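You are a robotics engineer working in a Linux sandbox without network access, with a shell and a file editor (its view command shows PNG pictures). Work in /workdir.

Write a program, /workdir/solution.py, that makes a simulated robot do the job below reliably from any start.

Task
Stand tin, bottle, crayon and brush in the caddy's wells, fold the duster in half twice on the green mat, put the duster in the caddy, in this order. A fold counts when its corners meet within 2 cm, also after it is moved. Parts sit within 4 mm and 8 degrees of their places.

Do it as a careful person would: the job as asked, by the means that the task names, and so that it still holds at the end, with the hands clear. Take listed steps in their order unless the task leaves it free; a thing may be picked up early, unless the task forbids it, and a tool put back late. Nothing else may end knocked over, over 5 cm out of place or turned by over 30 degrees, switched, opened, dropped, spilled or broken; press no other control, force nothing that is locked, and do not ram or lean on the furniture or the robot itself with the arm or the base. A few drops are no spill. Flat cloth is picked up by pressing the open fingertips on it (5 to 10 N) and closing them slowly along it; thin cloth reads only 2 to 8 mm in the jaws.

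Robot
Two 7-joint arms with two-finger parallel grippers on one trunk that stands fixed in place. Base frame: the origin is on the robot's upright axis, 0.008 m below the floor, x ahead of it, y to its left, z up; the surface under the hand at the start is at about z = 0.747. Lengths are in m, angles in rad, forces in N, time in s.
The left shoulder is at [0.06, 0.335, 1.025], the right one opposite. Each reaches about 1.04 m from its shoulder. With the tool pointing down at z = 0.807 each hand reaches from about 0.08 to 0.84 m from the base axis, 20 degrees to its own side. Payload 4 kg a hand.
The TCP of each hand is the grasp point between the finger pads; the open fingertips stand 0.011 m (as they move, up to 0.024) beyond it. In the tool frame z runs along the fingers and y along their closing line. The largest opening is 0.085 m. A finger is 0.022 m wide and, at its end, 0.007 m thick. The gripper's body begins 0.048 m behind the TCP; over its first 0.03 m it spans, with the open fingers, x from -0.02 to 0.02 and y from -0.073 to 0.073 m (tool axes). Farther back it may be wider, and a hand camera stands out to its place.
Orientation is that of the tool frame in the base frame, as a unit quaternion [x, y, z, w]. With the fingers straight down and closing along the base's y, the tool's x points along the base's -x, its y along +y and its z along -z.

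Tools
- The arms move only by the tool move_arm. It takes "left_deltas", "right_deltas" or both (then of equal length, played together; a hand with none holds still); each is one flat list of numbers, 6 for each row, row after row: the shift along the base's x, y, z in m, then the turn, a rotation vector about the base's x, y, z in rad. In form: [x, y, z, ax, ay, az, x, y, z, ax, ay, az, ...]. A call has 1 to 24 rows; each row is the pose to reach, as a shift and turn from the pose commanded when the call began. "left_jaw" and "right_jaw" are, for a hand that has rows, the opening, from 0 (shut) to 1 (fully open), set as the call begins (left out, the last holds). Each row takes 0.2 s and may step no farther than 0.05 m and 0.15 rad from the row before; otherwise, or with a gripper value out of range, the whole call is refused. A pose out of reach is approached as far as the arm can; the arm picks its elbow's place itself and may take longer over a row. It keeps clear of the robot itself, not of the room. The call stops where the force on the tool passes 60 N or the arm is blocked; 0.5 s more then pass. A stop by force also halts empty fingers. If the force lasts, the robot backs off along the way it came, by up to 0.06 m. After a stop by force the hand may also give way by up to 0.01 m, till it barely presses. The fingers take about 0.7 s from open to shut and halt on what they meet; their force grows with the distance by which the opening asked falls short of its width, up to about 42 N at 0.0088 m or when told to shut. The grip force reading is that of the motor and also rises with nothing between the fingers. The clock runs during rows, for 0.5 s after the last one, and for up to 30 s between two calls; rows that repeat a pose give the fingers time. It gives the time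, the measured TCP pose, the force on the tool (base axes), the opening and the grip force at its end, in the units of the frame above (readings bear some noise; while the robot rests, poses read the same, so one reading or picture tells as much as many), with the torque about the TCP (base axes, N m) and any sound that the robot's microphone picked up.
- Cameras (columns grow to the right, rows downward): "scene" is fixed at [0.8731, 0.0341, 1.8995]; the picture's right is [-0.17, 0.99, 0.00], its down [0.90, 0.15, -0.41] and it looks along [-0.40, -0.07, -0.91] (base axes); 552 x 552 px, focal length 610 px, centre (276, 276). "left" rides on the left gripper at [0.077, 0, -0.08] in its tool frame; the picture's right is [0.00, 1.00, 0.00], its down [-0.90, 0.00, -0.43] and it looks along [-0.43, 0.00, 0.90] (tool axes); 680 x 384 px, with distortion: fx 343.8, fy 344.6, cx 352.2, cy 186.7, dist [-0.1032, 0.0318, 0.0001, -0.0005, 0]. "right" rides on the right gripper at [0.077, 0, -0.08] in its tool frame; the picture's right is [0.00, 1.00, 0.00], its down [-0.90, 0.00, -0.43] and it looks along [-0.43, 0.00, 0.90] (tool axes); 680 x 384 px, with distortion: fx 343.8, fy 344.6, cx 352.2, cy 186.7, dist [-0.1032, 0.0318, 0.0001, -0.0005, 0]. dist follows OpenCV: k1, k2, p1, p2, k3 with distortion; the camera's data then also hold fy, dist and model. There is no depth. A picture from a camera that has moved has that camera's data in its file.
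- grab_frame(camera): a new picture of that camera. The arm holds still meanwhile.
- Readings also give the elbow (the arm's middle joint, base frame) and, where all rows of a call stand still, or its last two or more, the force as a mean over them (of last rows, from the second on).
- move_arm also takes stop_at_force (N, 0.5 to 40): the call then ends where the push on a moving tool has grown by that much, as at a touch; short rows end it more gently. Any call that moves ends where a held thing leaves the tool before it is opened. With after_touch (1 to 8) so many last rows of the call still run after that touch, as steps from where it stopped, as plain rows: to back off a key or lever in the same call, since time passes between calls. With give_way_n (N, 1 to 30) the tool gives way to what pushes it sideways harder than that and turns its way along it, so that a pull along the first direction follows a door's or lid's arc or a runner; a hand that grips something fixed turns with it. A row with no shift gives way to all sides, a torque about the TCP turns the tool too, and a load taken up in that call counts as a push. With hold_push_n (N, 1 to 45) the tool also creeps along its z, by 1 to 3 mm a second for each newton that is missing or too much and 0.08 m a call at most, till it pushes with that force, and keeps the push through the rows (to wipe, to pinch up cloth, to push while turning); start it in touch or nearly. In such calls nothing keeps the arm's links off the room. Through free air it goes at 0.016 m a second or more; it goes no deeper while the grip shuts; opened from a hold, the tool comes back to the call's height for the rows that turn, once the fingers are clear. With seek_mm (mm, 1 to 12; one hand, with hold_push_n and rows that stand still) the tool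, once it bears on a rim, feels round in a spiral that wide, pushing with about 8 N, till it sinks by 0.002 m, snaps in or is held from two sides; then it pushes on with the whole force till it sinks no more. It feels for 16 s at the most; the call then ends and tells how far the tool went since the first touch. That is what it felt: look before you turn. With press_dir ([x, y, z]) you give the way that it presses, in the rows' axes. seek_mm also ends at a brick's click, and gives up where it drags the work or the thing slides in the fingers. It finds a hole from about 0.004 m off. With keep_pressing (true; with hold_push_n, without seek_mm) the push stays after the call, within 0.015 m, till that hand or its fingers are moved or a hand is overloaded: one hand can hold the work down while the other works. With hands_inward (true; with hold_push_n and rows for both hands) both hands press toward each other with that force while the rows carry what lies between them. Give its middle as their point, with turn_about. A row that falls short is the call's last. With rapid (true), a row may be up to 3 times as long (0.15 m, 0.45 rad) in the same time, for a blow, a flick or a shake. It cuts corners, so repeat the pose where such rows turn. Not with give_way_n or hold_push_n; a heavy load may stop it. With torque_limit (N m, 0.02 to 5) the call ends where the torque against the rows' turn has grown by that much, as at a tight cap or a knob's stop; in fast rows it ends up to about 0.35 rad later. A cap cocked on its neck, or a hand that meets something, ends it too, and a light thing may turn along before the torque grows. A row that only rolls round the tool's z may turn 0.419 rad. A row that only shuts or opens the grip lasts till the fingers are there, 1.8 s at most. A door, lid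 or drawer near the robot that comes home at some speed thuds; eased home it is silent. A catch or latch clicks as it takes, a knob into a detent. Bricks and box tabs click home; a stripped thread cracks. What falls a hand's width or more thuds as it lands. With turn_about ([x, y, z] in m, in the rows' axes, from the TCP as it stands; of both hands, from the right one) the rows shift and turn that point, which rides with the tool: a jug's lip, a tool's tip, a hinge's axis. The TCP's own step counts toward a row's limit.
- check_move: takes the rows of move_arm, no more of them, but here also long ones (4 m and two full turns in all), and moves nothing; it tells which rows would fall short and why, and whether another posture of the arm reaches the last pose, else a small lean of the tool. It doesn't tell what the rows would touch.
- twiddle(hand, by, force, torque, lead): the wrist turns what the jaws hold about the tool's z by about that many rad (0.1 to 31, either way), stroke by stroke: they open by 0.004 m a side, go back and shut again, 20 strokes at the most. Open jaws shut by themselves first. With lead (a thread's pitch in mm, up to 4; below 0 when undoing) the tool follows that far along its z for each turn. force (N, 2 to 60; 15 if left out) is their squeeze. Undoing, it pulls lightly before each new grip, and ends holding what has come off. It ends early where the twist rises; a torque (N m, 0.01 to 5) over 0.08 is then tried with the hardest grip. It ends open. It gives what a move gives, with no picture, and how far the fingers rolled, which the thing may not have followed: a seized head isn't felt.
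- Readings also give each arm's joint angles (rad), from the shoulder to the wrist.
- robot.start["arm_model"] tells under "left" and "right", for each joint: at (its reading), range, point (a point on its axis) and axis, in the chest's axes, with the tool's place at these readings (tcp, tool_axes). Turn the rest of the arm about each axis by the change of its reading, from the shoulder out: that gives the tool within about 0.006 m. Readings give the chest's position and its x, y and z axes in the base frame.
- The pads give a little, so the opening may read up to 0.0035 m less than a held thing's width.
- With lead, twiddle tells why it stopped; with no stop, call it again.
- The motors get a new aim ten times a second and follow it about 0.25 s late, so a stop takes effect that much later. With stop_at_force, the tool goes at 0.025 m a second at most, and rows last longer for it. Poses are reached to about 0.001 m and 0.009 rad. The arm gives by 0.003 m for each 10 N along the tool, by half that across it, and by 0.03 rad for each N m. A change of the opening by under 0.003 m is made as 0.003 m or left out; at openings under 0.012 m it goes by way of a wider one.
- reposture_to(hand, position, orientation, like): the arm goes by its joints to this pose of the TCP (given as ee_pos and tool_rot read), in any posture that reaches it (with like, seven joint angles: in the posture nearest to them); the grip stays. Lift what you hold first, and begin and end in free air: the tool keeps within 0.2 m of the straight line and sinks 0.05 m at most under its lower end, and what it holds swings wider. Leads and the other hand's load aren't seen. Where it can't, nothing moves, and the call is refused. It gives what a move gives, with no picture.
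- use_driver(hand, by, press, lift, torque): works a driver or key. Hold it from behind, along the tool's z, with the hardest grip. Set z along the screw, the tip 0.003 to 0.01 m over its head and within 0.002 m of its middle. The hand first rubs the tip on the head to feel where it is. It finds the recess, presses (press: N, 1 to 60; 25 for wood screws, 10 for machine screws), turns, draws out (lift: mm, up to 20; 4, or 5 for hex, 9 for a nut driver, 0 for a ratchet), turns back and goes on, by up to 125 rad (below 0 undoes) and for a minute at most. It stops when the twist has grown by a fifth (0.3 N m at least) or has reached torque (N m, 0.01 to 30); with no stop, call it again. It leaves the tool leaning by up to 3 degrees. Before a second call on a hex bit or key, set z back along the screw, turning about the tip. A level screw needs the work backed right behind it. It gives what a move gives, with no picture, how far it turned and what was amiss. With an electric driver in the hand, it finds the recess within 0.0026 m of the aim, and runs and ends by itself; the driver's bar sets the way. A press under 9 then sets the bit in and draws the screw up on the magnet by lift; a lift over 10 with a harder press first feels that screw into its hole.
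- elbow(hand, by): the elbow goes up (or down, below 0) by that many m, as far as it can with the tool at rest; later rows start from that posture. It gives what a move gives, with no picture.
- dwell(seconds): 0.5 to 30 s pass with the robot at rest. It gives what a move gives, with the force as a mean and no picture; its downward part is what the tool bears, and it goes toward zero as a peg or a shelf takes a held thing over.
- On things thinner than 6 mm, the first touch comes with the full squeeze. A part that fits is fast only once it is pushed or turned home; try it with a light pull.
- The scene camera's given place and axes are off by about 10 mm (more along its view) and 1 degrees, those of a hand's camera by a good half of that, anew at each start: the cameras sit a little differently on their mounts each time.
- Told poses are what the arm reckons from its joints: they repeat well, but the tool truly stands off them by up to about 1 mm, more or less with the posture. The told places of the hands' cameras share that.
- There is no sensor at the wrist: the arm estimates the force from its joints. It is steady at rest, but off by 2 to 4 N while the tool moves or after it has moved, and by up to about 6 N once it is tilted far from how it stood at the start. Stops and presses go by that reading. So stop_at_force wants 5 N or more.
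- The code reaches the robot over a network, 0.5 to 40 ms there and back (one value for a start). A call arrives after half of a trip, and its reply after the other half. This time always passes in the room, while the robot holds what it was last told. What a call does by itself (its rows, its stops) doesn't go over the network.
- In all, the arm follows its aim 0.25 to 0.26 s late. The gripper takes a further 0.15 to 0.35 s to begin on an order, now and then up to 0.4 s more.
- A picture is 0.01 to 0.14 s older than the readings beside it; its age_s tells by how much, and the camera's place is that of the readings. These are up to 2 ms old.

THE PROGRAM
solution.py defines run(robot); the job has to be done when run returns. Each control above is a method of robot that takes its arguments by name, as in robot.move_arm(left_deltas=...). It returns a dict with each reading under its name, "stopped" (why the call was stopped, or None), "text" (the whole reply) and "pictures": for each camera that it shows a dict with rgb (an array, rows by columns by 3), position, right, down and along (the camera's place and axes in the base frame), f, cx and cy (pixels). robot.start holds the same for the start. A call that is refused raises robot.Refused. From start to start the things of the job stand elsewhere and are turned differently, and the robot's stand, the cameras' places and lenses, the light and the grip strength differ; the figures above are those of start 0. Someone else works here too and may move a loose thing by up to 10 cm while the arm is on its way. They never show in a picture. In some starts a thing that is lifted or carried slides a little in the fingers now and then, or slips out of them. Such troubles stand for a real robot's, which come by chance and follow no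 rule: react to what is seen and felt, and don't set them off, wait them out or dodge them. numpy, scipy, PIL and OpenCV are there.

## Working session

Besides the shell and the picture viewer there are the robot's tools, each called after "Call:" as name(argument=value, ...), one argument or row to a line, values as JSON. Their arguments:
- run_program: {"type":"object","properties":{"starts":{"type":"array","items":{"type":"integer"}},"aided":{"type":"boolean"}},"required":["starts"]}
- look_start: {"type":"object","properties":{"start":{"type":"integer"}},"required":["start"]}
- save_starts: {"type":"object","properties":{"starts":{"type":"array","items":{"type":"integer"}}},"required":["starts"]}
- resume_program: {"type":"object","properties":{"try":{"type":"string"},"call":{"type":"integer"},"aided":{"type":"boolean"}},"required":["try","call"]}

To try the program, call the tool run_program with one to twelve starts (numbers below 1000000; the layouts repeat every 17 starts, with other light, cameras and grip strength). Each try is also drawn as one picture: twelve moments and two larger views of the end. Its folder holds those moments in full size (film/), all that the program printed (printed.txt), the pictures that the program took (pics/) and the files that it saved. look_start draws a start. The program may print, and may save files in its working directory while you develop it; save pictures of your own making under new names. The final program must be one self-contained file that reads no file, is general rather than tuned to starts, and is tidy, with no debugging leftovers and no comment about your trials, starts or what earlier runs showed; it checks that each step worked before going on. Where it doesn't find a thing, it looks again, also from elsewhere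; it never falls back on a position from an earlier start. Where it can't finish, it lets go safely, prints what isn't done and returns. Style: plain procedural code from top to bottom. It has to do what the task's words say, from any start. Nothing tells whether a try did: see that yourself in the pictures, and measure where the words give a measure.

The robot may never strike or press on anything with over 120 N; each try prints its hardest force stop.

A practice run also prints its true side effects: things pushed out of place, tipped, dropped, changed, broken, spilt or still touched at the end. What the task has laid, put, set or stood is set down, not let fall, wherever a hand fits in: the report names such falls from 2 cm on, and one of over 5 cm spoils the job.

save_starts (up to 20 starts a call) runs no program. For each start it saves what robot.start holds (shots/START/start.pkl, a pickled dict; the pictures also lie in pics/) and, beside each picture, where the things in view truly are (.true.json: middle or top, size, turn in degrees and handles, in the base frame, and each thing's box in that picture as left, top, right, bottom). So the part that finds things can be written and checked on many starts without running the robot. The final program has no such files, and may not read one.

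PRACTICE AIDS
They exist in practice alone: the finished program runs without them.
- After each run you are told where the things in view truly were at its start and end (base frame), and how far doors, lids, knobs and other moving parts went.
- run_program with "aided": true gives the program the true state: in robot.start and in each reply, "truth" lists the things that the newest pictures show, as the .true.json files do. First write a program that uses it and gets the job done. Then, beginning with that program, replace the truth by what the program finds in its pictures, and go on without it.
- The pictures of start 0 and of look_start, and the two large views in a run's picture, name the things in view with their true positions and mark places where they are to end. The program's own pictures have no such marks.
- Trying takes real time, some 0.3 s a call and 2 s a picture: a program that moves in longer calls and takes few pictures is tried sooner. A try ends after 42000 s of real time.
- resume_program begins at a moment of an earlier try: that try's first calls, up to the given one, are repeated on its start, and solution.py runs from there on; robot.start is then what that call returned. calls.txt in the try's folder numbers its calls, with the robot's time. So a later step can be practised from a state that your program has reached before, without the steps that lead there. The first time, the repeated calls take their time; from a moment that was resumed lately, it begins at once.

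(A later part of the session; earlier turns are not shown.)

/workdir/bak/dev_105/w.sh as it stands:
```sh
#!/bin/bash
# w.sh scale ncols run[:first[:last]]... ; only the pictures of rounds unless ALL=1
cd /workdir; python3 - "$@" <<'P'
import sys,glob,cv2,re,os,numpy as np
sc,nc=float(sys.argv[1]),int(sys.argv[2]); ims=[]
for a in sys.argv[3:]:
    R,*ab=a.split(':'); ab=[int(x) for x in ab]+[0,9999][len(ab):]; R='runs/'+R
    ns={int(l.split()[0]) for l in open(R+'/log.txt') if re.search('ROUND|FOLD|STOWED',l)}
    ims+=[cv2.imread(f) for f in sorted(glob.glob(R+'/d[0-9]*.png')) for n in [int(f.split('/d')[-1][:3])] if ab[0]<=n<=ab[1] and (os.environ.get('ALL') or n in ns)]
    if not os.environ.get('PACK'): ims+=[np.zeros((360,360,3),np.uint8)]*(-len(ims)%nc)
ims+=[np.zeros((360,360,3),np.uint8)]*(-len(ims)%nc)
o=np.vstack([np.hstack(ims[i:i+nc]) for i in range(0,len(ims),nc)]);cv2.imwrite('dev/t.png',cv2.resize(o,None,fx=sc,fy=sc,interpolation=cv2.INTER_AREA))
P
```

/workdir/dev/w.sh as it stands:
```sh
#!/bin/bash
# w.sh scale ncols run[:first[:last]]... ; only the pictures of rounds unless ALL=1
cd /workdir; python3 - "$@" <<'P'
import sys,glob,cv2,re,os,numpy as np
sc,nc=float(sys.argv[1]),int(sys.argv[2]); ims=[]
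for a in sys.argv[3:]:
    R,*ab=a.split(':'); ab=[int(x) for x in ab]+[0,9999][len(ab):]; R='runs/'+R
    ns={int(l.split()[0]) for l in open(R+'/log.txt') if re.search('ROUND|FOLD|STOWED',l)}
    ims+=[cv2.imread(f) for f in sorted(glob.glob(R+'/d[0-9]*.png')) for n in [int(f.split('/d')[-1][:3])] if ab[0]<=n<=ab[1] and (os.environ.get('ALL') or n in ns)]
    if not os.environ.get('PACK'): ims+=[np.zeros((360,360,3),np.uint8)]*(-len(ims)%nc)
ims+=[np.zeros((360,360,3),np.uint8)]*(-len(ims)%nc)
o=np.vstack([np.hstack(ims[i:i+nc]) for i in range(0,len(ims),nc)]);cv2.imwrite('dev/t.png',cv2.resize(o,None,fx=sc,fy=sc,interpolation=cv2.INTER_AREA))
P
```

View /workdir/dev/t.png

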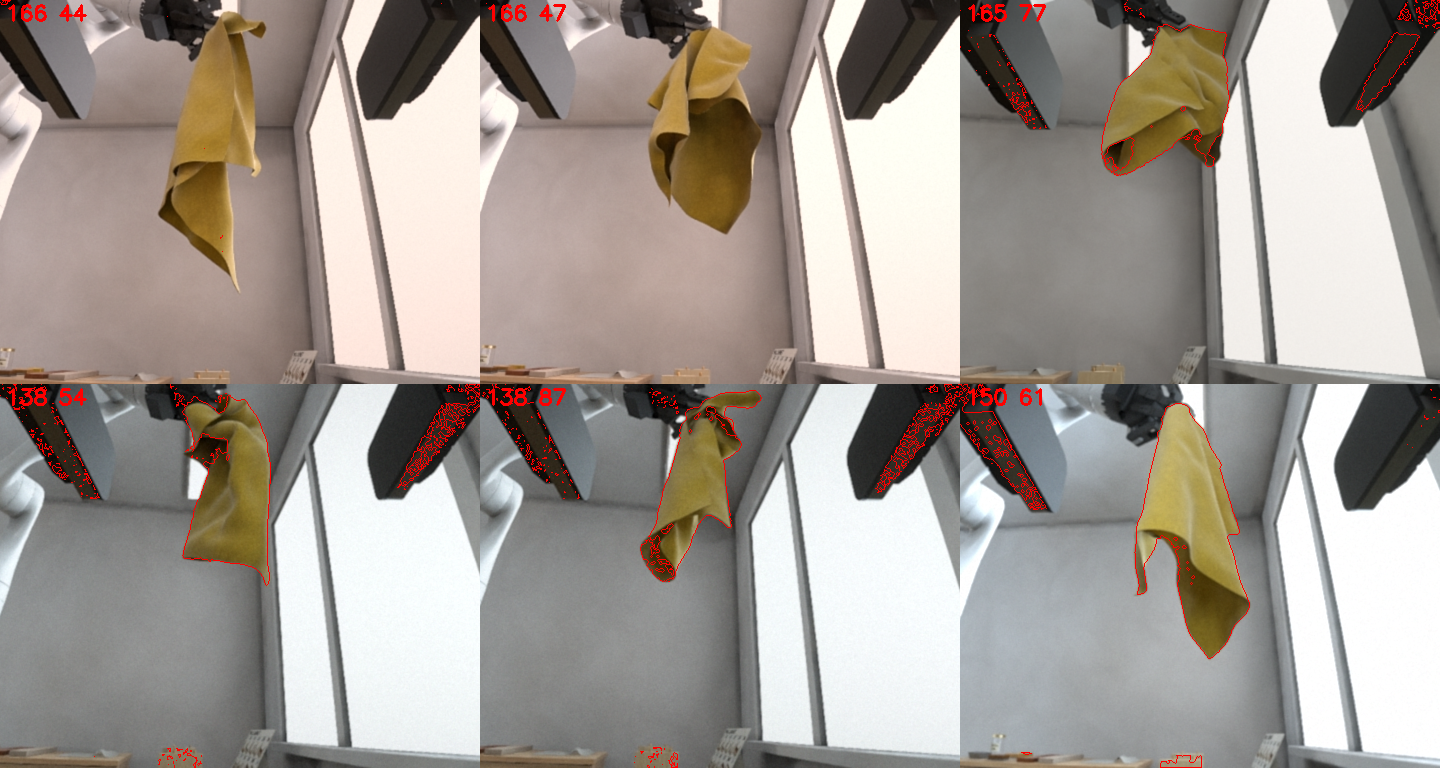

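```bash
cd /workdir && for s in 157 159; do echo == $s; sed -n '/FLAT/,$p' runs/113_start$s/log.txt | grep -vE "duster area|  corner |seated|reposture" | cut -c1-170; done; ALL=1 dev/w.sh 0.75 7 113_start157:66 113_start159:92 113_start154:75
```

```text
== 157
 51 FLAT 323.9
 51    pinched 34 {'left': ([0.512, 0.234], 0.002), 'right': ([0.586, 0.001], 0.002)}
 52 FOLD1 [0.161 0.337] area 0.502 gaps [314, 314, 12, 18, 325, 303] z [1. 7. 1. 2.]
 54    crease [[0, -21, 1], [-311, 22, 6], [-322, 19, 1], [-9, -5, 2]] [0.0851, 0.0281]
 57    traced [ 8 18] [[-1, -21, 1], [-310, 23, 10], [-316, 24, 14], [-10, -5, 2]] [0.0851, 0.002]
 58    closed [[-3, -19, 1], [-312, 20, 11], [-316, 21, 15], [-11, -5, 2]] [0.0023, 0.002]
 60    aim [0.67060197 0.05400741 0.74046365] [[-4, -19, 1], [-41, -3, 45], [-38, -3, 52], [-12, -4, 2]] [0.002, 0.002]
 61    down [[4, -19, 1], [-5, -4, 13], [-3, -5, 19], [-8, -3, 1]] [0.002, 0.002]
 62    right off [[4, -18, 1], [-5, -4, 13], [-3, -5, 20], [-8, -3, 1]] [0.002, 0.0158]
 63    away [[4, -18, 1], [3, -1, 1], [7, -1, 2], [-8, -3, 1]] [0.0139, 0.0848]
 66 FOLD2 [0.164 0.162] area 0.253 gaps [16, 14, 4, 19, 17, 10] z [1. 1. 2. 1.] [[3, -12, 1], [1, 5, 1], [5, 5, 2], [-9, 3, 1]]
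 67    nipped [[-4, -18, 2], [-5, 0, 1], [-2, 0, 2], [-16, -3, 1]] [0.0023, 0.0848]
 68    raised [[-25, -69, 2], [-24, -52, 1], [-21, -51, 2], [-35, -52, 1]] [0.002, 0.0848]
 70    under [[-24, -65, 2], [-24, -47, 1], [-21, -47, 2], [-34, -49, 1]] [0.002, 0.0848]
 71 on pad [22 13]
 72    traced [[-24, -65, 2], [-24, -47, 1], [-21, -47, 2], [-34, -49, 1]] [0.002, 0.0848]
 74    lifted 0.06 [[-21, -71, 2], [-21, -52, 1], [-18, -52, 2], [-31, -54, 1]] [0.0848, 0.0023]
 74 LAID 0.0023
 76 STOWED [0.164 0.16 ] area 0.248 gaps [24, 170, 8, 155, 25, 163] z [6. 6. 7. 6.] 0.094 off [-10   2   1] turn -5
 76    own [[22, 29, 6], [1, 42, 6], [6, 48, 7], [-29, -119, 6]]
== 159
 77 FLAT 573.7
 77    pinched 34 {'left': ([0.657, 0.235], 0.0012), 'right': ([0.618, -0.007], 0.0021)}
 77    pinched 40 {'left': ([0.657, 0.235], 0.0021)}
 78 FOLD1 [0.159 0.329] area 0.491 gaps [313, 309, 9, 12, 319, 303] z [2. 1. 8. 5.]
 80    crease [[-322, 1, 2], [-10, 5, 1], [-5, 4, 7], [-313, -7, 5]] [0.0852, 0.0279]
 83    traced [14 14] [[-316, 0, 19], [-11, 5, 1], [-6, 3, 8], [-312, -11, 16]] [0.0852, 0.0021]
 84    closed [[-318, -7, 22], [-14, 5, 1], [-9, 3, 8], [-314, -16, 18]] [0.0021, 0.0021]
 86    aim [0.7161924  0.00444212 0.74396365] [[-37, -10, 61], [-15, 5, 1], [-11, 5, 8], [-38, -17, 52]] [0.0015, 0.0021]
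 87    down [[-7, -5, 29], [-1, 6, 1], [3, 4, 8], [-7, -12, 19]] [0.0021, 0.0021]
 88    right off [[-7, -5, 29], [-1, 6, 1], [4, 4, 7], [-7, -12, 19]] [0.0021, 0.0159]
 89    away [[7, 3, 10], [-1, 6, 1], [4, 4, 6], [4, -6, 5]] [0.0141, 0.0852]
 92 FOLD2 [0.16  0.156] area 0.242 gaps [12, 10, 7, 10, 5, 14] z [10.  1.  6.  5.] [[3, 1, 10], [-5, 4, 1], [1, 2, 6], [1, -8, 5]]
 93    nipped [[-7, 1, 9], [-14, 2, 1], [-8, 1, 6], [-8, -9, 5]] [0.0033, 0.0852]
 94    raised [[-38, -26, 9], [-46, -24, 1], [-40, -26, 6], [-40, -35, 5]] [0.0027, 0.0852]
 96    under [[-40, -23, 9], [-46, -22, 1], [-40, -23, 6], [-41, -33, 5]] [0.0027, 0.0852]
 97 on pad [22 10]
 98    traced [[-40, -23, 9], [-46, -22, 1], [-41, -24, 6], [-41, -33, 5]] [0.0027, 0.0852]
100    lifted 0.00 [[-36, -27, 9], [-40, -28, 1], [-35, -29, 7], [-36, -37, 6]] [0.0852, 0.0027]
100 LAID 0.0027
102 STOWED [0.159 0.163] area 0.250 gaps [63, 11, 65, 6, 10, 57] z [10.  6. 11.  8.] 0.091 off [-3 -2  1] turn 6
102    own [[-6, 16, 10], [6, -46, 6], [3, 20, 11], [-3, 11, 8]]
```

View /workdir/dev/t.png

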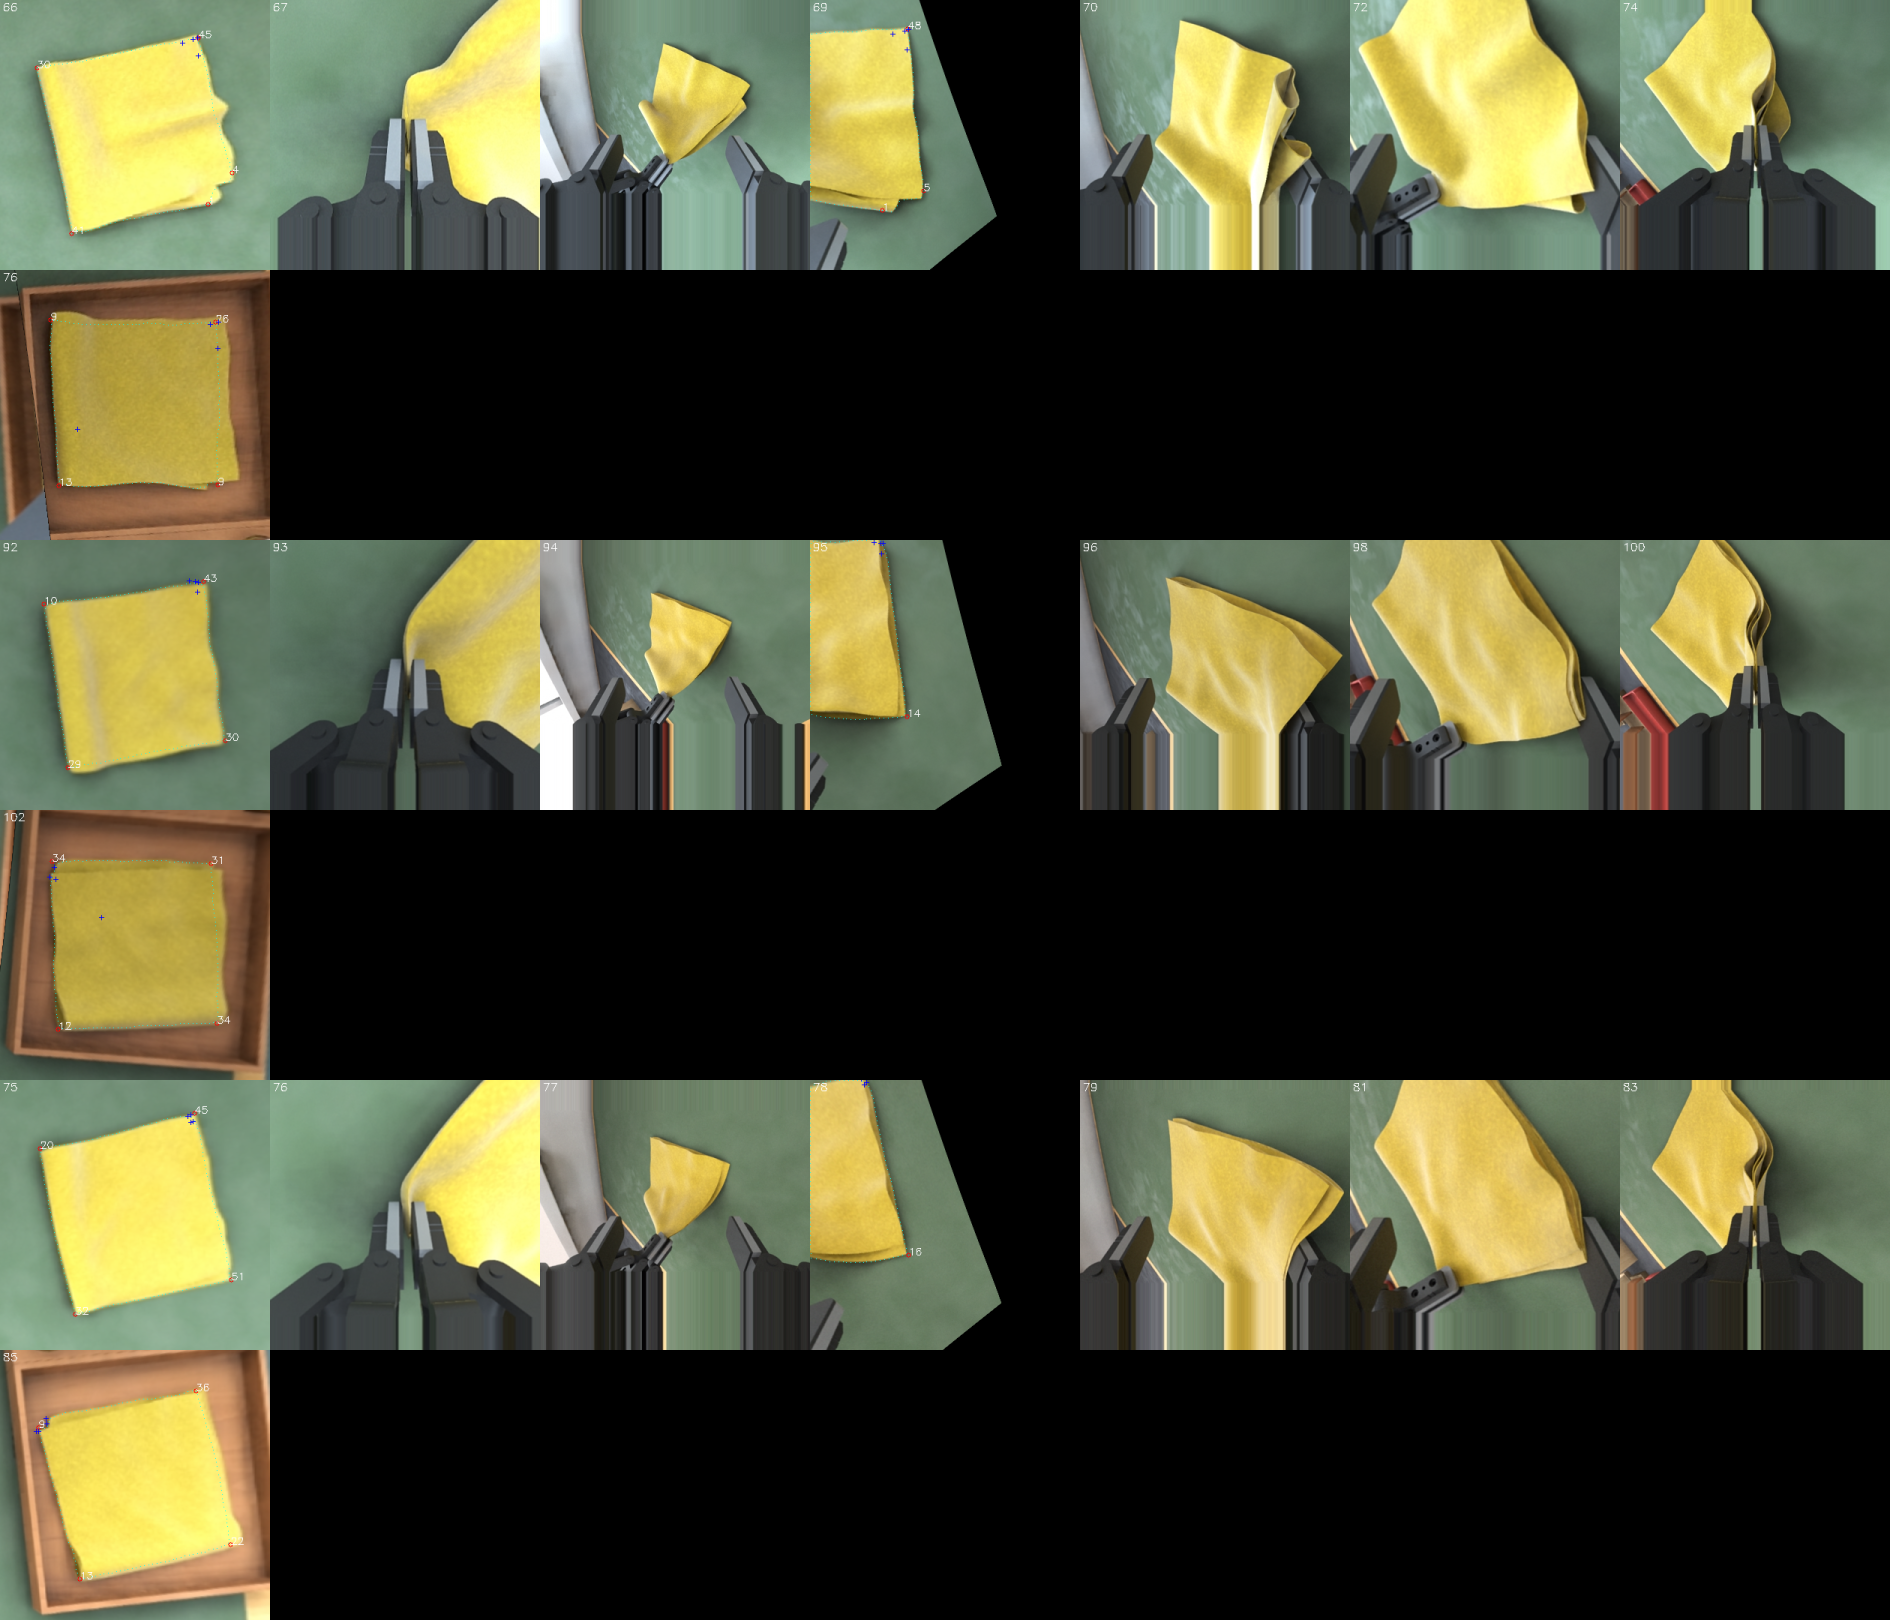

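```bash
cd /workdir; wc -l dev/[a-h]_*.py dev/z_run.py dev/x_dbg.py; cat dev/a_motion.py dev/f_cloth.py
```

```text
   271 dev/a_motion.py
   280 dev/b_vision.py
   197 dev/c_things.py
   409 dev/d_stand.py
   106 dev/e_sight.py
   164 dev/f_cloth.py
   139 dev/g_air.py
   115 dev/g_spread.py
   255 dev/h_fold.py
    35 dev/z_run.py
   107 dev/x_dbg.py
  2078 total
import cv2
import numpy as np
from scipy import ndimage
from scipy.optimize import least_squares
from scipy.spatial.transform import Rotation

HANDS = ("left", "right")
SHOULDER = {"left": np.array([0.06, 0.335, 1.025]), "right": np.array([0.06, -0.335, 1.025])}
SENSE = {"left": -1.0, "right": 1.0}
UP = np.array([0.0, 0.0, 1.0])
JAW = 0.085
UPPER_ARM, FOREARM, WRIST_BACK = 0.4208, 0.3143, 0.3095

TABLE_GUESS = 0.745
MAT_HALF = np.array([0.338, 0.42])
CADDY_HALF = np.array([0.114, 0.147])
CADDY_TOP, WELL_FLOOR, TRAY_FLOOR = 0.026, 0.012, 0.005
TRAY, TRAY_HALF = np.array([0.0, -0.033, 0.0]), 0.108
WELL_ROW = 0.114
SIDE = 0.314
PINCH, INSET = 0.034, 0.031
SCOOP, STOOP, LEVEL = 0.75, 0.9, 1.55
HANG = 0.66
ROUNDS = 40
PRESS = dict(hold_push_n=7, press_dir=[0, 0, -1])

# well: its place along the caddy's row; rim: that well's outline; core: half the rectangle that the
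# profile is swept round; profile: (height, radius, colour of the band that begins there), from the foot up.
THINGS = {
    "tin": dict(well=-0.0797, rim=(0, 0, 0.025), core=(0, 0), profile=[
        (0, 0.0224, "metal"), (0.003, 0.0241, "yellow"), (0.0178, 0.0239, "metal"), (0.0285, 0.0238, "metal")]),
    "bottle": dict(well=-0.0177, rim=(0, 0, 0.018), core=(0, 0), profile=[
        (0, 0.0168, "brown"), (0.0174, 0.0173, "white"), (0.0438, 0.0172, "brown"), (0.052, 0.0166, "brown"),
        (0.062, 0.0075, "brown"), (0.066, 0.010, "black"), (0.078, 0.010, "grey")]),
    "crayon": dict(well=0.0343, rim=(0, 0, 0.010), core=(0, 0), profile=[
        (0, 0.009, "orange"), (0.0169, 0.0093, "white"), (0.0414, 0.0092, "orange"), (0.057, 0.009, "orange"), (0.066, 0.0036, "orange")]),
    "brush": dict(well=0.0903, rim=(0.013, 0.026, 0), core=(0.022, 0.009), profile=[
        (0, 0.0006, "black"), (0.0173, 0.003, "tan"), (0.032, 0.003, "tan")]),
}

S = {}


def unit(v):
    v = np.asarray(v, float)
    return v / (np.linalg.norm(v, axis=-1, keepdims=True) + 1e-12)


def heading(angle):
    return np.array([np.cos(angle), np.sin(angle), 0.0])


def bearing(v):
    return float(np.arctan2(v[1], v[0]))


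def wrap(angle, period=2 * np.pi):
    return (angle + period / 2) % period - period / 2


def turn(vector):
    return Rotation.from_rotvec(vector).as_matrix()


def at_height(point, height):
    return np.array([point[0], point[1], S["table"] + height])


def tool_axes(yaw, lean=0.0, roll=0.0):
    """Tool pointing down with its camera on the side `yaw`; `lean` swings the fingertips to that side."""
    return turn([0, 0, yaw]) @ turn([0, -lean, 0]) @ turn([roll, 0, 0]) @ np.diag([1.0, -1.0, -1.0])


def tip_reach(width):
    """How far the fingertips stand beyond the TCP at this opening."""
    return np.sqrt(0.0575 ** 2 - (width / 2 - 0.0055) ** 2) - 0.033


def tool_pose(hand):
    return np.array(S["now"][hand + "_ee_pos"]), Rotation.from_quat(S["now"][hand + "_tool_rot"]).as_matrix()


def opening(hand):
    return S["now"][hand + "_gripper_width"]


def split_turn(axes):
    """The yaw of the tool and the swing that takes it out of the vertical."""
    swing = np.cross(-UP, axes[:, 2])
    swing = unit(swing) * np.arctan2(np.linalg.norm(swing), -axes[2, 2])
    return bearing(turn(-swing) @ axes[:, 0]), swing


def wrist_yaw(hand):
    """The tool's yaw, counted on through the turns that the last joint has made."""
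    yaw = split_turn(tool_pose(hand)[1])[0]
    joints = S["now"][hand + "_joint angles"]
    rough = bearing(tool_pose(hand)[0] - SHOULDER[hand]) + SENSE[hand] * (joints[6] + 0.25)
    return rough + wrap(yaw - rough)


def is_at(hand, place, axes):
    now, held = tool_pose(hand)
    return np.linalg.norm(now - place) < 0.008 and np.abs(held - axes).max() < 0.05


def waymarks(hand, path):
    """The hand's pose and those of the path as (x, y, z, yaw, swing), the yaw taking the way round that the wrist allows."""
    place, axes = tool_pose(hand)
    marks = [np.r_[place, wrist_yaw(hand), split_turn(axes)[1]]]
    for place, axes in path:
        yaw, swing = split_turn(axes)
        middle = bearing(place - SHOULDER[hand]) + SENSE[hand] * 0.25
        change = wrap(yaw - marks[-1][3])
        marks.append(np.r_[place, marks[-1][3] + change if abs(change) < 0.3 else middle + wrap(yaw - middle), swing])
    return marks


def pose_at(mark):
    return mark[:3], turn(mark[4:]) @ tool_axes(mark[3])


def move(speed=0.2, jaws=None, wait=0, **named):
    """Take each named hand through its list of (position, axes); other names go to move_arm as they are.

    Tells whether the hands got there."""
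    paths = {hand: named.pop(hand) for hand in HANDS if hand in named}
    begin = {hand: tool_pose(hand) for hand in paths}
    keys = {hand: waymarks(hand, path) for hand, path in paths.items()}
    rows = {hand: [] for hand in paths}
    for leg in range(len(next(iter(paths.values())))):
        steps = {hand: keys[hand][leg + 1] - keys[hand][leg] for hand in paths}
        count = max(max(np.linalg.norm(d[:3]) / (0.2 * speed), (abs(d[3]) + np.linalg.norm(d[4:])) / 0.14) for d in steps.values())
        count = max(1, int(np.ceil(count)))
        for hand in paths:
            rows[hand] += [keys[hand][leg] + steps[hand] * i / count for i in range(1, count + 1)]
    for hand in paths:
        rows[hand] += [keys[hand][-1]] * wait
        rows[hand] = [pose_at(mark) for mark in rows[hand]]
    for first in range(0, len(rows[hand]), 24):
        call = dict(named)
        for hand in paths:
            part = rows[hand][first:first + 24]
            call[hand + "_deltas"] = [float(v) for place, axes in part for v in
                                      np.r_[place - begin[hand][0], Rotation.from_matrix(axes @ begin[hand][1].T).as_rotvec()]]
            begin[hand] = part[-1]
            if jaws and hand in jaws:
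                call[hand + "_jaw"] = float(np.clip(jaws[hand] / JAW, 0, 1))
        S["now"] = S["robot"].move_arm(**call)
        trace(paths)  # DBG
        pressing = "hold_push_n" in named
        if S["now"]["stopped"] or not (pressing or all(is_at(hand, *begin[hand]) for hand in paths)):
            [say('  !stop' if S["now"]["stopped"] else '  !short %s' % begin[hand][0].round(3), hand) for hand in paths if (sys._getframe(1).f_code.co_name != 'pinch' if not S["now"]["stopped"] else 'as was asked' not in S["now"]["stopped"])]  # DBG
            return False
    return True


def go(hand, place, axes, width=None, **options):
    return move(jaws=None if width is None else {hand: width}, **{hand: [(place, axes)]}, **options)


def shift(hand, by, **options):
    place, axes = tool_pose(hand)
    return go(hand, place + by, axes, **options)


def set_jaw(hand, width, wait=4, **options):
    return shift(hand, 0.0, width=width, wait=wait, **options)


def arm_angles(hand, place, axes):
    """The elbow's bend and the wrist's roll, bend and twist at this tool pose, with the elbow up."""
    to_wrist = place - WRIST_BACK * axes[:, 2] - SHOULDER[hand]
    length, out = np.linalg.norm(to_wrist), bearing(to_wrist)
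    elbow = np.arccos(np.clip((length ** 2 - UPPER_ARM ** 2 - FOREARM ** 2) / (2 * UPPER_ARM * FOREARM), -1, 1))
    slope = np.arcsin(to_wrist[2] / length) - np.arcsin(UPPER_ARM * np.sin(elbow) / length)
    forearm, side = np.cos(slope) * heading(out) + np.sin(slope) * UP, heading(out + np.pi / 2)
    hinge = unit(np.cross(forearm, axes[:, 2]))
    return (elbow, np.arctan2(np.cross(side, hinge) @ forearm, side @ hinge), np.arccos(forearm @ axes[:, 2]),
            np.arctan2(axes[:, 0] @ hinge, axes[:, 0] @ np.cross(axes[:, 2], hinge)))


def in_reach(hand, place, axes):
    """Whether the arm gets there with its elbow bent and its wrist bent down, off the stops."""
    elbow, roll, bend, _ = arm_angles(hand, place, axes)
    return 0.47 < elbow < 2.3 and abs(roll) < 1.7 and 0.25 < bend < 1.8


def outward(hand, place, lean):
    """The swing that leans the fingertips away from this hand's shoulder."""
    return turn(lean * np.cross(heading(bearing(place - SHOULDER[hand])), UP))


def reaching(hand, place, axes):
    """These axes, leaned outward or inward as little as lets the arm reach the place."""
    leaned = [outward(hand, place, lean) @ axes for lean in sorted(np.arange(-8, 18) * 0.05, key=abs)]
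    return next((each for each in leaned if in_reach(hand, place, each)), axes)


def viewpoint(hand, target, distance, yaw=None, lean=0.0):
    """A tool pose from which the hand's camera sees the target clear of the fingers."""
    yaw = bearing(target - SHOULDER[hand]) if yaw is None else yaw
    for more in sorted(np.arange(-6, 18) * 0.05, key=lambda each: abs(each - lean) + (each > 0.84)):
        axes = outward(hand, target, more) @ tool_axes(yaw)
        place = target - axes @ (np.array([0.077, 0, -0.08]) + distance * unit([-0.33, 0, 0.944]))
        place[2] = max(place[2], S["table"] + 0.135)
        if in_reach(hand, place, axes):
            break
    return place, axes


def is_cramped(hand):
    """Whether the arm has drifted into a posture with its elbow down or its wrist bent over."""
    joints = S["now"][hand + "_joint angles"]
    return joints[5] < 0.1 or max(abs(joints[2]), abs(joints[4])) > 1.9


def reposture(hand, place, axes, like=None):
    """Go to a pose by the joints, into the posture nearest to `like`, else into that with the elbow up and the wrist bent down."""
    out = bearing(place - SHOULDER[hand])
    like = like or [SENSE[hand] * out, 0.8, 0.0, 1.2, 0.0, 1.1, SENSE[hand] * wrap(split_turn(axes)[0] - out) - 0.25]
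    try:
        S["now"] = S["robot"].reposture_to(hand=hand, position=place.tolist(), like=like,
                                           orientation=Rotation.from_matrix(axes).as_quat().tolist())
        say('  !reposture', hand); trace([hand])  # DBG
    except S["robot"].Refused:
        print('  !reposture refused', sys.exc_info()[1])  # DBG
        pass


def travel(hand, place, axes, width=None):
    """Take an empty hand to a pose by a way over all that stands on the mat."""
    now, held = tool_pose(hand)
    clear = S["table"] + 0.135
    if now[2] < clear - 0.005:
        go(hand, at_height(now, 0.135), reaching(hand, at_height(now, 0.135), held))
    over = np.array([place[0], place[1], max(place[2], clear)])
    if is_cramped(hand) or not go(hand, over, axes, width, speed=0.24, wait=1) and not S["now"]["stopped"]:
        reposture(hand, over + 0.04 * UP, axes)
        return go(hand, place, axes, width, wait=1)
    return is_at(hand, place, axes) or go(hand, place, axes, wait=1)


def travel_both(poses, width):
    """Take both empty hands to their poses at once, so that neither stands in the other's way."""
    low = {hand: at_height(tool_pose(hand)[0], 0.135) for hand in HANDS if tool_pose(hand)[0][2] < S["table"] + 0.13}
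    if low:
        move(**{hand: [(place, reaching(hand, place, tool_pose(hand)[1]))] for hand, place in low.items()})
    if any(map(is_cramped, HANDS)) or not move(speed=0.24, jaws={hand: width for hand in HANDS}, wait=1, **{hand: [poses[hand]] for hand in HANDS}):
        park("left")
        for hand in HANDS[::-1]:
            travel(hand, *poses[hand], width)


def settle(hand, place, axes):
    """Bring the hand to a pose close by as exactly as it reads."""
    for _ in range(3):
        go(hand, place, axes, speed=0.08, wait=2)
        if np.linalg.norm((tool_pose(hand)[0] - place)[:2]) < 0.0004:
            break


def park(hand):
    """Put a hand out of the other's way."""
    place, axes = at_height([0.30, -0.56 * SENSE[hand]], 0.32), tool_axes(0.0)
    if not is_at(hand, place, axes):
        travel(hand, place, axes, JAW)


def other_hand(hand):
    return HANDS[hand == "left"]


# ---------------------------------------------------------------- handling cloth

def tip_pose(spot, height, axes, width=0.0):
    """The tool pose whose fingertips are over the spot, their lowest edge at this height."""
    dip = np.abs(axes[2, :2]) @ [0.011, 0.007 + width / 2]
    return at_height(spot, height + dip) - tip_reach(width) * axes[:, 2], axes


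def reaching_pose(hand, spot, height, axes, width=0.0):
    """As tip_pose, the tool leaning as far as the arm needs."""
    leaned = [outward(hand, spot, lean) @ axes for lean in sorted(np.arange(-10, 20) * 0.05, key=abs)]
    poses = [tip_pose(spot, height, each, width) for each in leaned]
    return next((pose for pose in poses if in_reach(hand, *pose) and in_reach(hand, pose[0] + 0.03 * UP, pose[1])), poses[0])


def standing(hands, by=0.0):
    return {hand: [(tool_pose(hand)[0] + by, tool_pose(hand)[1])] for hand in hands}


def hands_for(first, second):
    """The hands that reach these two places without crossing."""
    return HANDS if bearing(first + [0.2, 0, 0]) > bearing(second + [0.2, 0, 0]) else HANDS[::-1]


def level_pose(hand, spot, height, yaw):
    """A tool pose with this yaw that has both fingertips equally high over the spot, or None."""
    poses = [tip_pose(spot, height, tool_axes(yaw, lean)) for lean in sorted(np.arange(-12, 13) * 0.05, key=abs)]
    return next((pose for pose in poses if in_reach(hand, *pose) and in_reach(hand, pose[0] + 0.04 * UP, pose[1])), None)


def pinch_axes(hand, spot, ridge, spin=0.0, either_way=True):
    """Tool axes that pinch a ridge with this bearing at the spot, with wrist room to turn it by `spin`; or None."""
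    points, choices = obstacles(None), []
    for yaw in [ridge, ridge + np.pi][:1 + either_way]:
        twist = wrap(yaw - bearing(spot - SHOULDER[hand]))
        twist = max(abs(twist), abs(twist + spin))
        pose = level_pose(hand, spot, 0.0, yaw)
        if pose and clearance(*pose, PINCH + 0.012, points) > 0.003:
            choices.append((0.1 * twist + 3 * max(twist - 2.2, 0) + 0.2 * SENSE[hand] * pose[1][1, 0], pose[1]))
    return min(choices, key=lambda choice: choice[0], default=(0, None))[1]


def fingertips(hand):
    place, axes = tool_pose(hand)
    return place + tip_reach(0) * axes[:, 2]


def holds_cloth(hand):
    return 0.0012 < opening(hand) < 0.02


def pinch(grips):
    """Press the open fingertips down at each hand's (spot, axes), close them along the cloth and lift a little.

    A hand that comes up empty tries again with a wider opening. Tells whether all hold the cloth."""
    empty = grips
    for width in PINCH + 0.006 * np.arange(3):
        for height, speed in ((0.03, 0.15), (0.0045, 0.05)):
            if not move(speed=speed, jaws=dict.fromkeys(empty, width),
                        **{hand: [tip_pose(spot, height + 2 * ground(spot), axes, width)] for hand, (spot, axes) in empty.items()}):
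                return False
        places = {hand: tool_pose(hand)[0] for hand in empty}
        for step in [width] + list(np.arange(width - 0.008, 0.012, -0.008)) + [0.0]:
            move(wait=5 if step in (width, 0.0) else 1, jaws=dict.fromkeys(empty, step), **dict(PRESS, hold_push_n=10),
                 **{hand: [(np.r_[places[hand][:2], tool_pose(hand)[0][2]], grips[hand][1])] for hand in empty})
        move(speed=0.05, wait=1, **standing(empty, 0.018 * UP))
        print('   pinched', mm(width), {hand: (grips[hand][0][:2].round(3).tolist(), opening(hand)) for hand in empty})  # DBG
        empty = {hand: grip for hand, grip in grips.items() if not holds_cloth(hand)}
        if not empty:
            return True
    return False


def nip_corner(hand, tip, out, along, depth=0.026):
    """Hold the cloth down with one fingertip, this deep inside a corner, and sweep the corner's tip against it with the other."""
    def pose(width, height):
        axes = turn(0.0025 / (width + 0.007) * np.cross(UP, out)) @ tool_axes(bearing(along))
        return tip_pose(tip + (width / 2 - depth) * out, height, axes, width)

    width = depth + 0.01
    if not (travel(hand, *pose(width, 0.025), width) and go(hand, *pose(width, 0.004), speed=0.05)):
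        return False
    move(wait=5, **PRESS, **standing([hand]))
    for step in list(np.arange(width - 0.006, 0.008, -0.006)) + [0.0]:
        place, axes = pose(max(step, 0.006), 0)
        go(hand, np.r_[place[:2], tool_pose(hand)[0][2]], axes, step, wait=1 if step else 5, **PRESS)
    return holds_cloth(hand)


def release(hands, stroke=np.zeros(3)):
    """Open the fingers a little, stroke the ridge that they held down along `stroke`, and lift them off the cloth."""
    move(jaws=dict.fromkeys(hands, 0.016), wait=4, **standing(hands, 0.003 * UP))
    move(speed=0.08, **{hand: [reaching_pose(hand, fingertips(hand) + part * stroke, height, tool_pose(hand)[1], 0.016)
                               for part, height in ((0.3, 0.008), (1, 0.008), (1, 0.05))] for hand in hands})


def unpinch(hands):
    """Open the fingers and draw them out of the cloth."""
    move(wait=4, jaws=dict.fromkeys(hands, 0.024), **standing(hands, 0.004 * UP))
    move(speed=0.08, **{hand: [(place + 0.035 * UP - 0.06 * axes[:, 2] * [1, 1, 0], axes)] for hand in hands for place, axes in [tool_pose(hand)]})


def take_cloth(ridges, spin, either_way=True):
    """Pinch up a ridge at each hand's (spot, bearing), with wrist room to turn it by `spin`. Tells whether the hands hold it."""
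    grips = {hand: (spot, pinch_axes(hand, spot, ridge, spin, either_way)) for hand, (spot, ridge) in ridges.items()}
    if any(axes is None for _, axes in grips.values()):
        print('   no axes', ridges)  # DBG
        return False
    poses = {hand: reaching_pose(hand, spot, 0.11, axes) for hand, (spot, axes) in grips.items()}
    if len(poses) > 1:
        travel_both(poses, PINCH)
    for hand, pose in poses.items():
        if not is_at(hand, *pose) and not travel(hand, *pose, PINCH):
            return False
        if abs(S["now"][hand + "_joint angles"][2] - 0.1) > 0.25:
            reposture(hand, *pose)
    return pinch(grips)


def carry_cloth(hands, steps, **options):
    """Carry the held cloth through steps of (middle of the grips, height, turn from now, swing). Tells whether the hands held."""
    middle = np.mean([fingertips(hand) for hand in hands], 0)
    paths = {hand: [] for hand in hands}
    for hand in hands:
        for centre, height, spin, swing in steps:
            arm = turn(spin * UP) @ (fingertips(hand) - middle) * [1, 1, 0]
            out = bearing(centre + arm - SHOULDER[hand])
            axes = turn(swing * np.ones(3)) @ tool_axes(np.clip(wrist_yaw(hand) + spin, out - 2.75, out + 2.75))
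            paths[hand].append(reaching_pose(hand, centre + arm, height, axes))
    return move(**paths, **options) and all(map(holds_cloth, hands))


def hang_up(hands, spin, place, height):
    """Lift the pinched cloth to this height over the place, turning it by `spin`. Tells whether the hands held."""
    middle = np.mean([fingertips(hand) for hand in hands], 0)
    steps = [(middle + part * (place - middle), height, part * spin, 0.0) for part in np.linspace(0, 1, 5)]
    return carry_cloth(hands, steps, speed=0.14, wait=4)


def lay_out(hands, spin, end, direction, length, comb=0.0, roll=0.0, floor=0.0, over=0.0):
    """Lift the pinched cloth `over` higher than it needs to hang free, turn it by `spin`, and draw it down along `direction`.

    It hangs by `length`; its lower edge first trails for `comb`, which closes the layers. The middle of the grips comes down
    at `end`, with the fingertips pointing back by `roll`. Tells whether they held."""
    drops = [(end - back * direction, floor + height, 0.0, rolled * roll * np.cross(UP, direction)) for back, height, rolled in (
        (length + comb + 0.07, length + 0.025, 0), (length + comb + 0.05, length + 0.003, 0), (length + comb + 0.03, length - 0.005, 0),
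        (length + 0.025, length - 0.009, 0), (length, length - 0.02, 0), (length / 2, length / 2, 0.5), (0.015, 0.025, 0.9), (0, 0.01, 1))]
    return hang_up(hands, spin, drops[0][0], drops[0][1] + over) and carry_cloth(hands, drops, speed=0.08, wait=1)


def touch_pose(hand, spot, height):
    """The tool pose that has the shut fingertips at this height over the spot, with the camera on the hand's own side."""
    return reaching_pose(hand, spot, height, tool_axes(S["work"][2] - SENSE[hand] * np.pi / 2))


def drag(ways):
    """Press the shut fingertips on the cloth and draw it over the mat; `ways` has a start and an end for each hand."""
    starts = {hand: [touch_pose(hand, way[0], height) for height in (0.05, 0.02, 0.01, 0.004)] for hand, way in ways.items()}
    if move(speed=0.15, jaws=dict.fromkeys(ways, 0.0), **starts):
        move(wait=3, **PRESS, **standing(ways))
        move(speed=0.06, **PRESS, **{hand: [touch_pose(hand, way[1], 0.0015)] for hand, way in ways.items()})
    move(speed=0.12, **standing(ways, 0.045 * UP))
```

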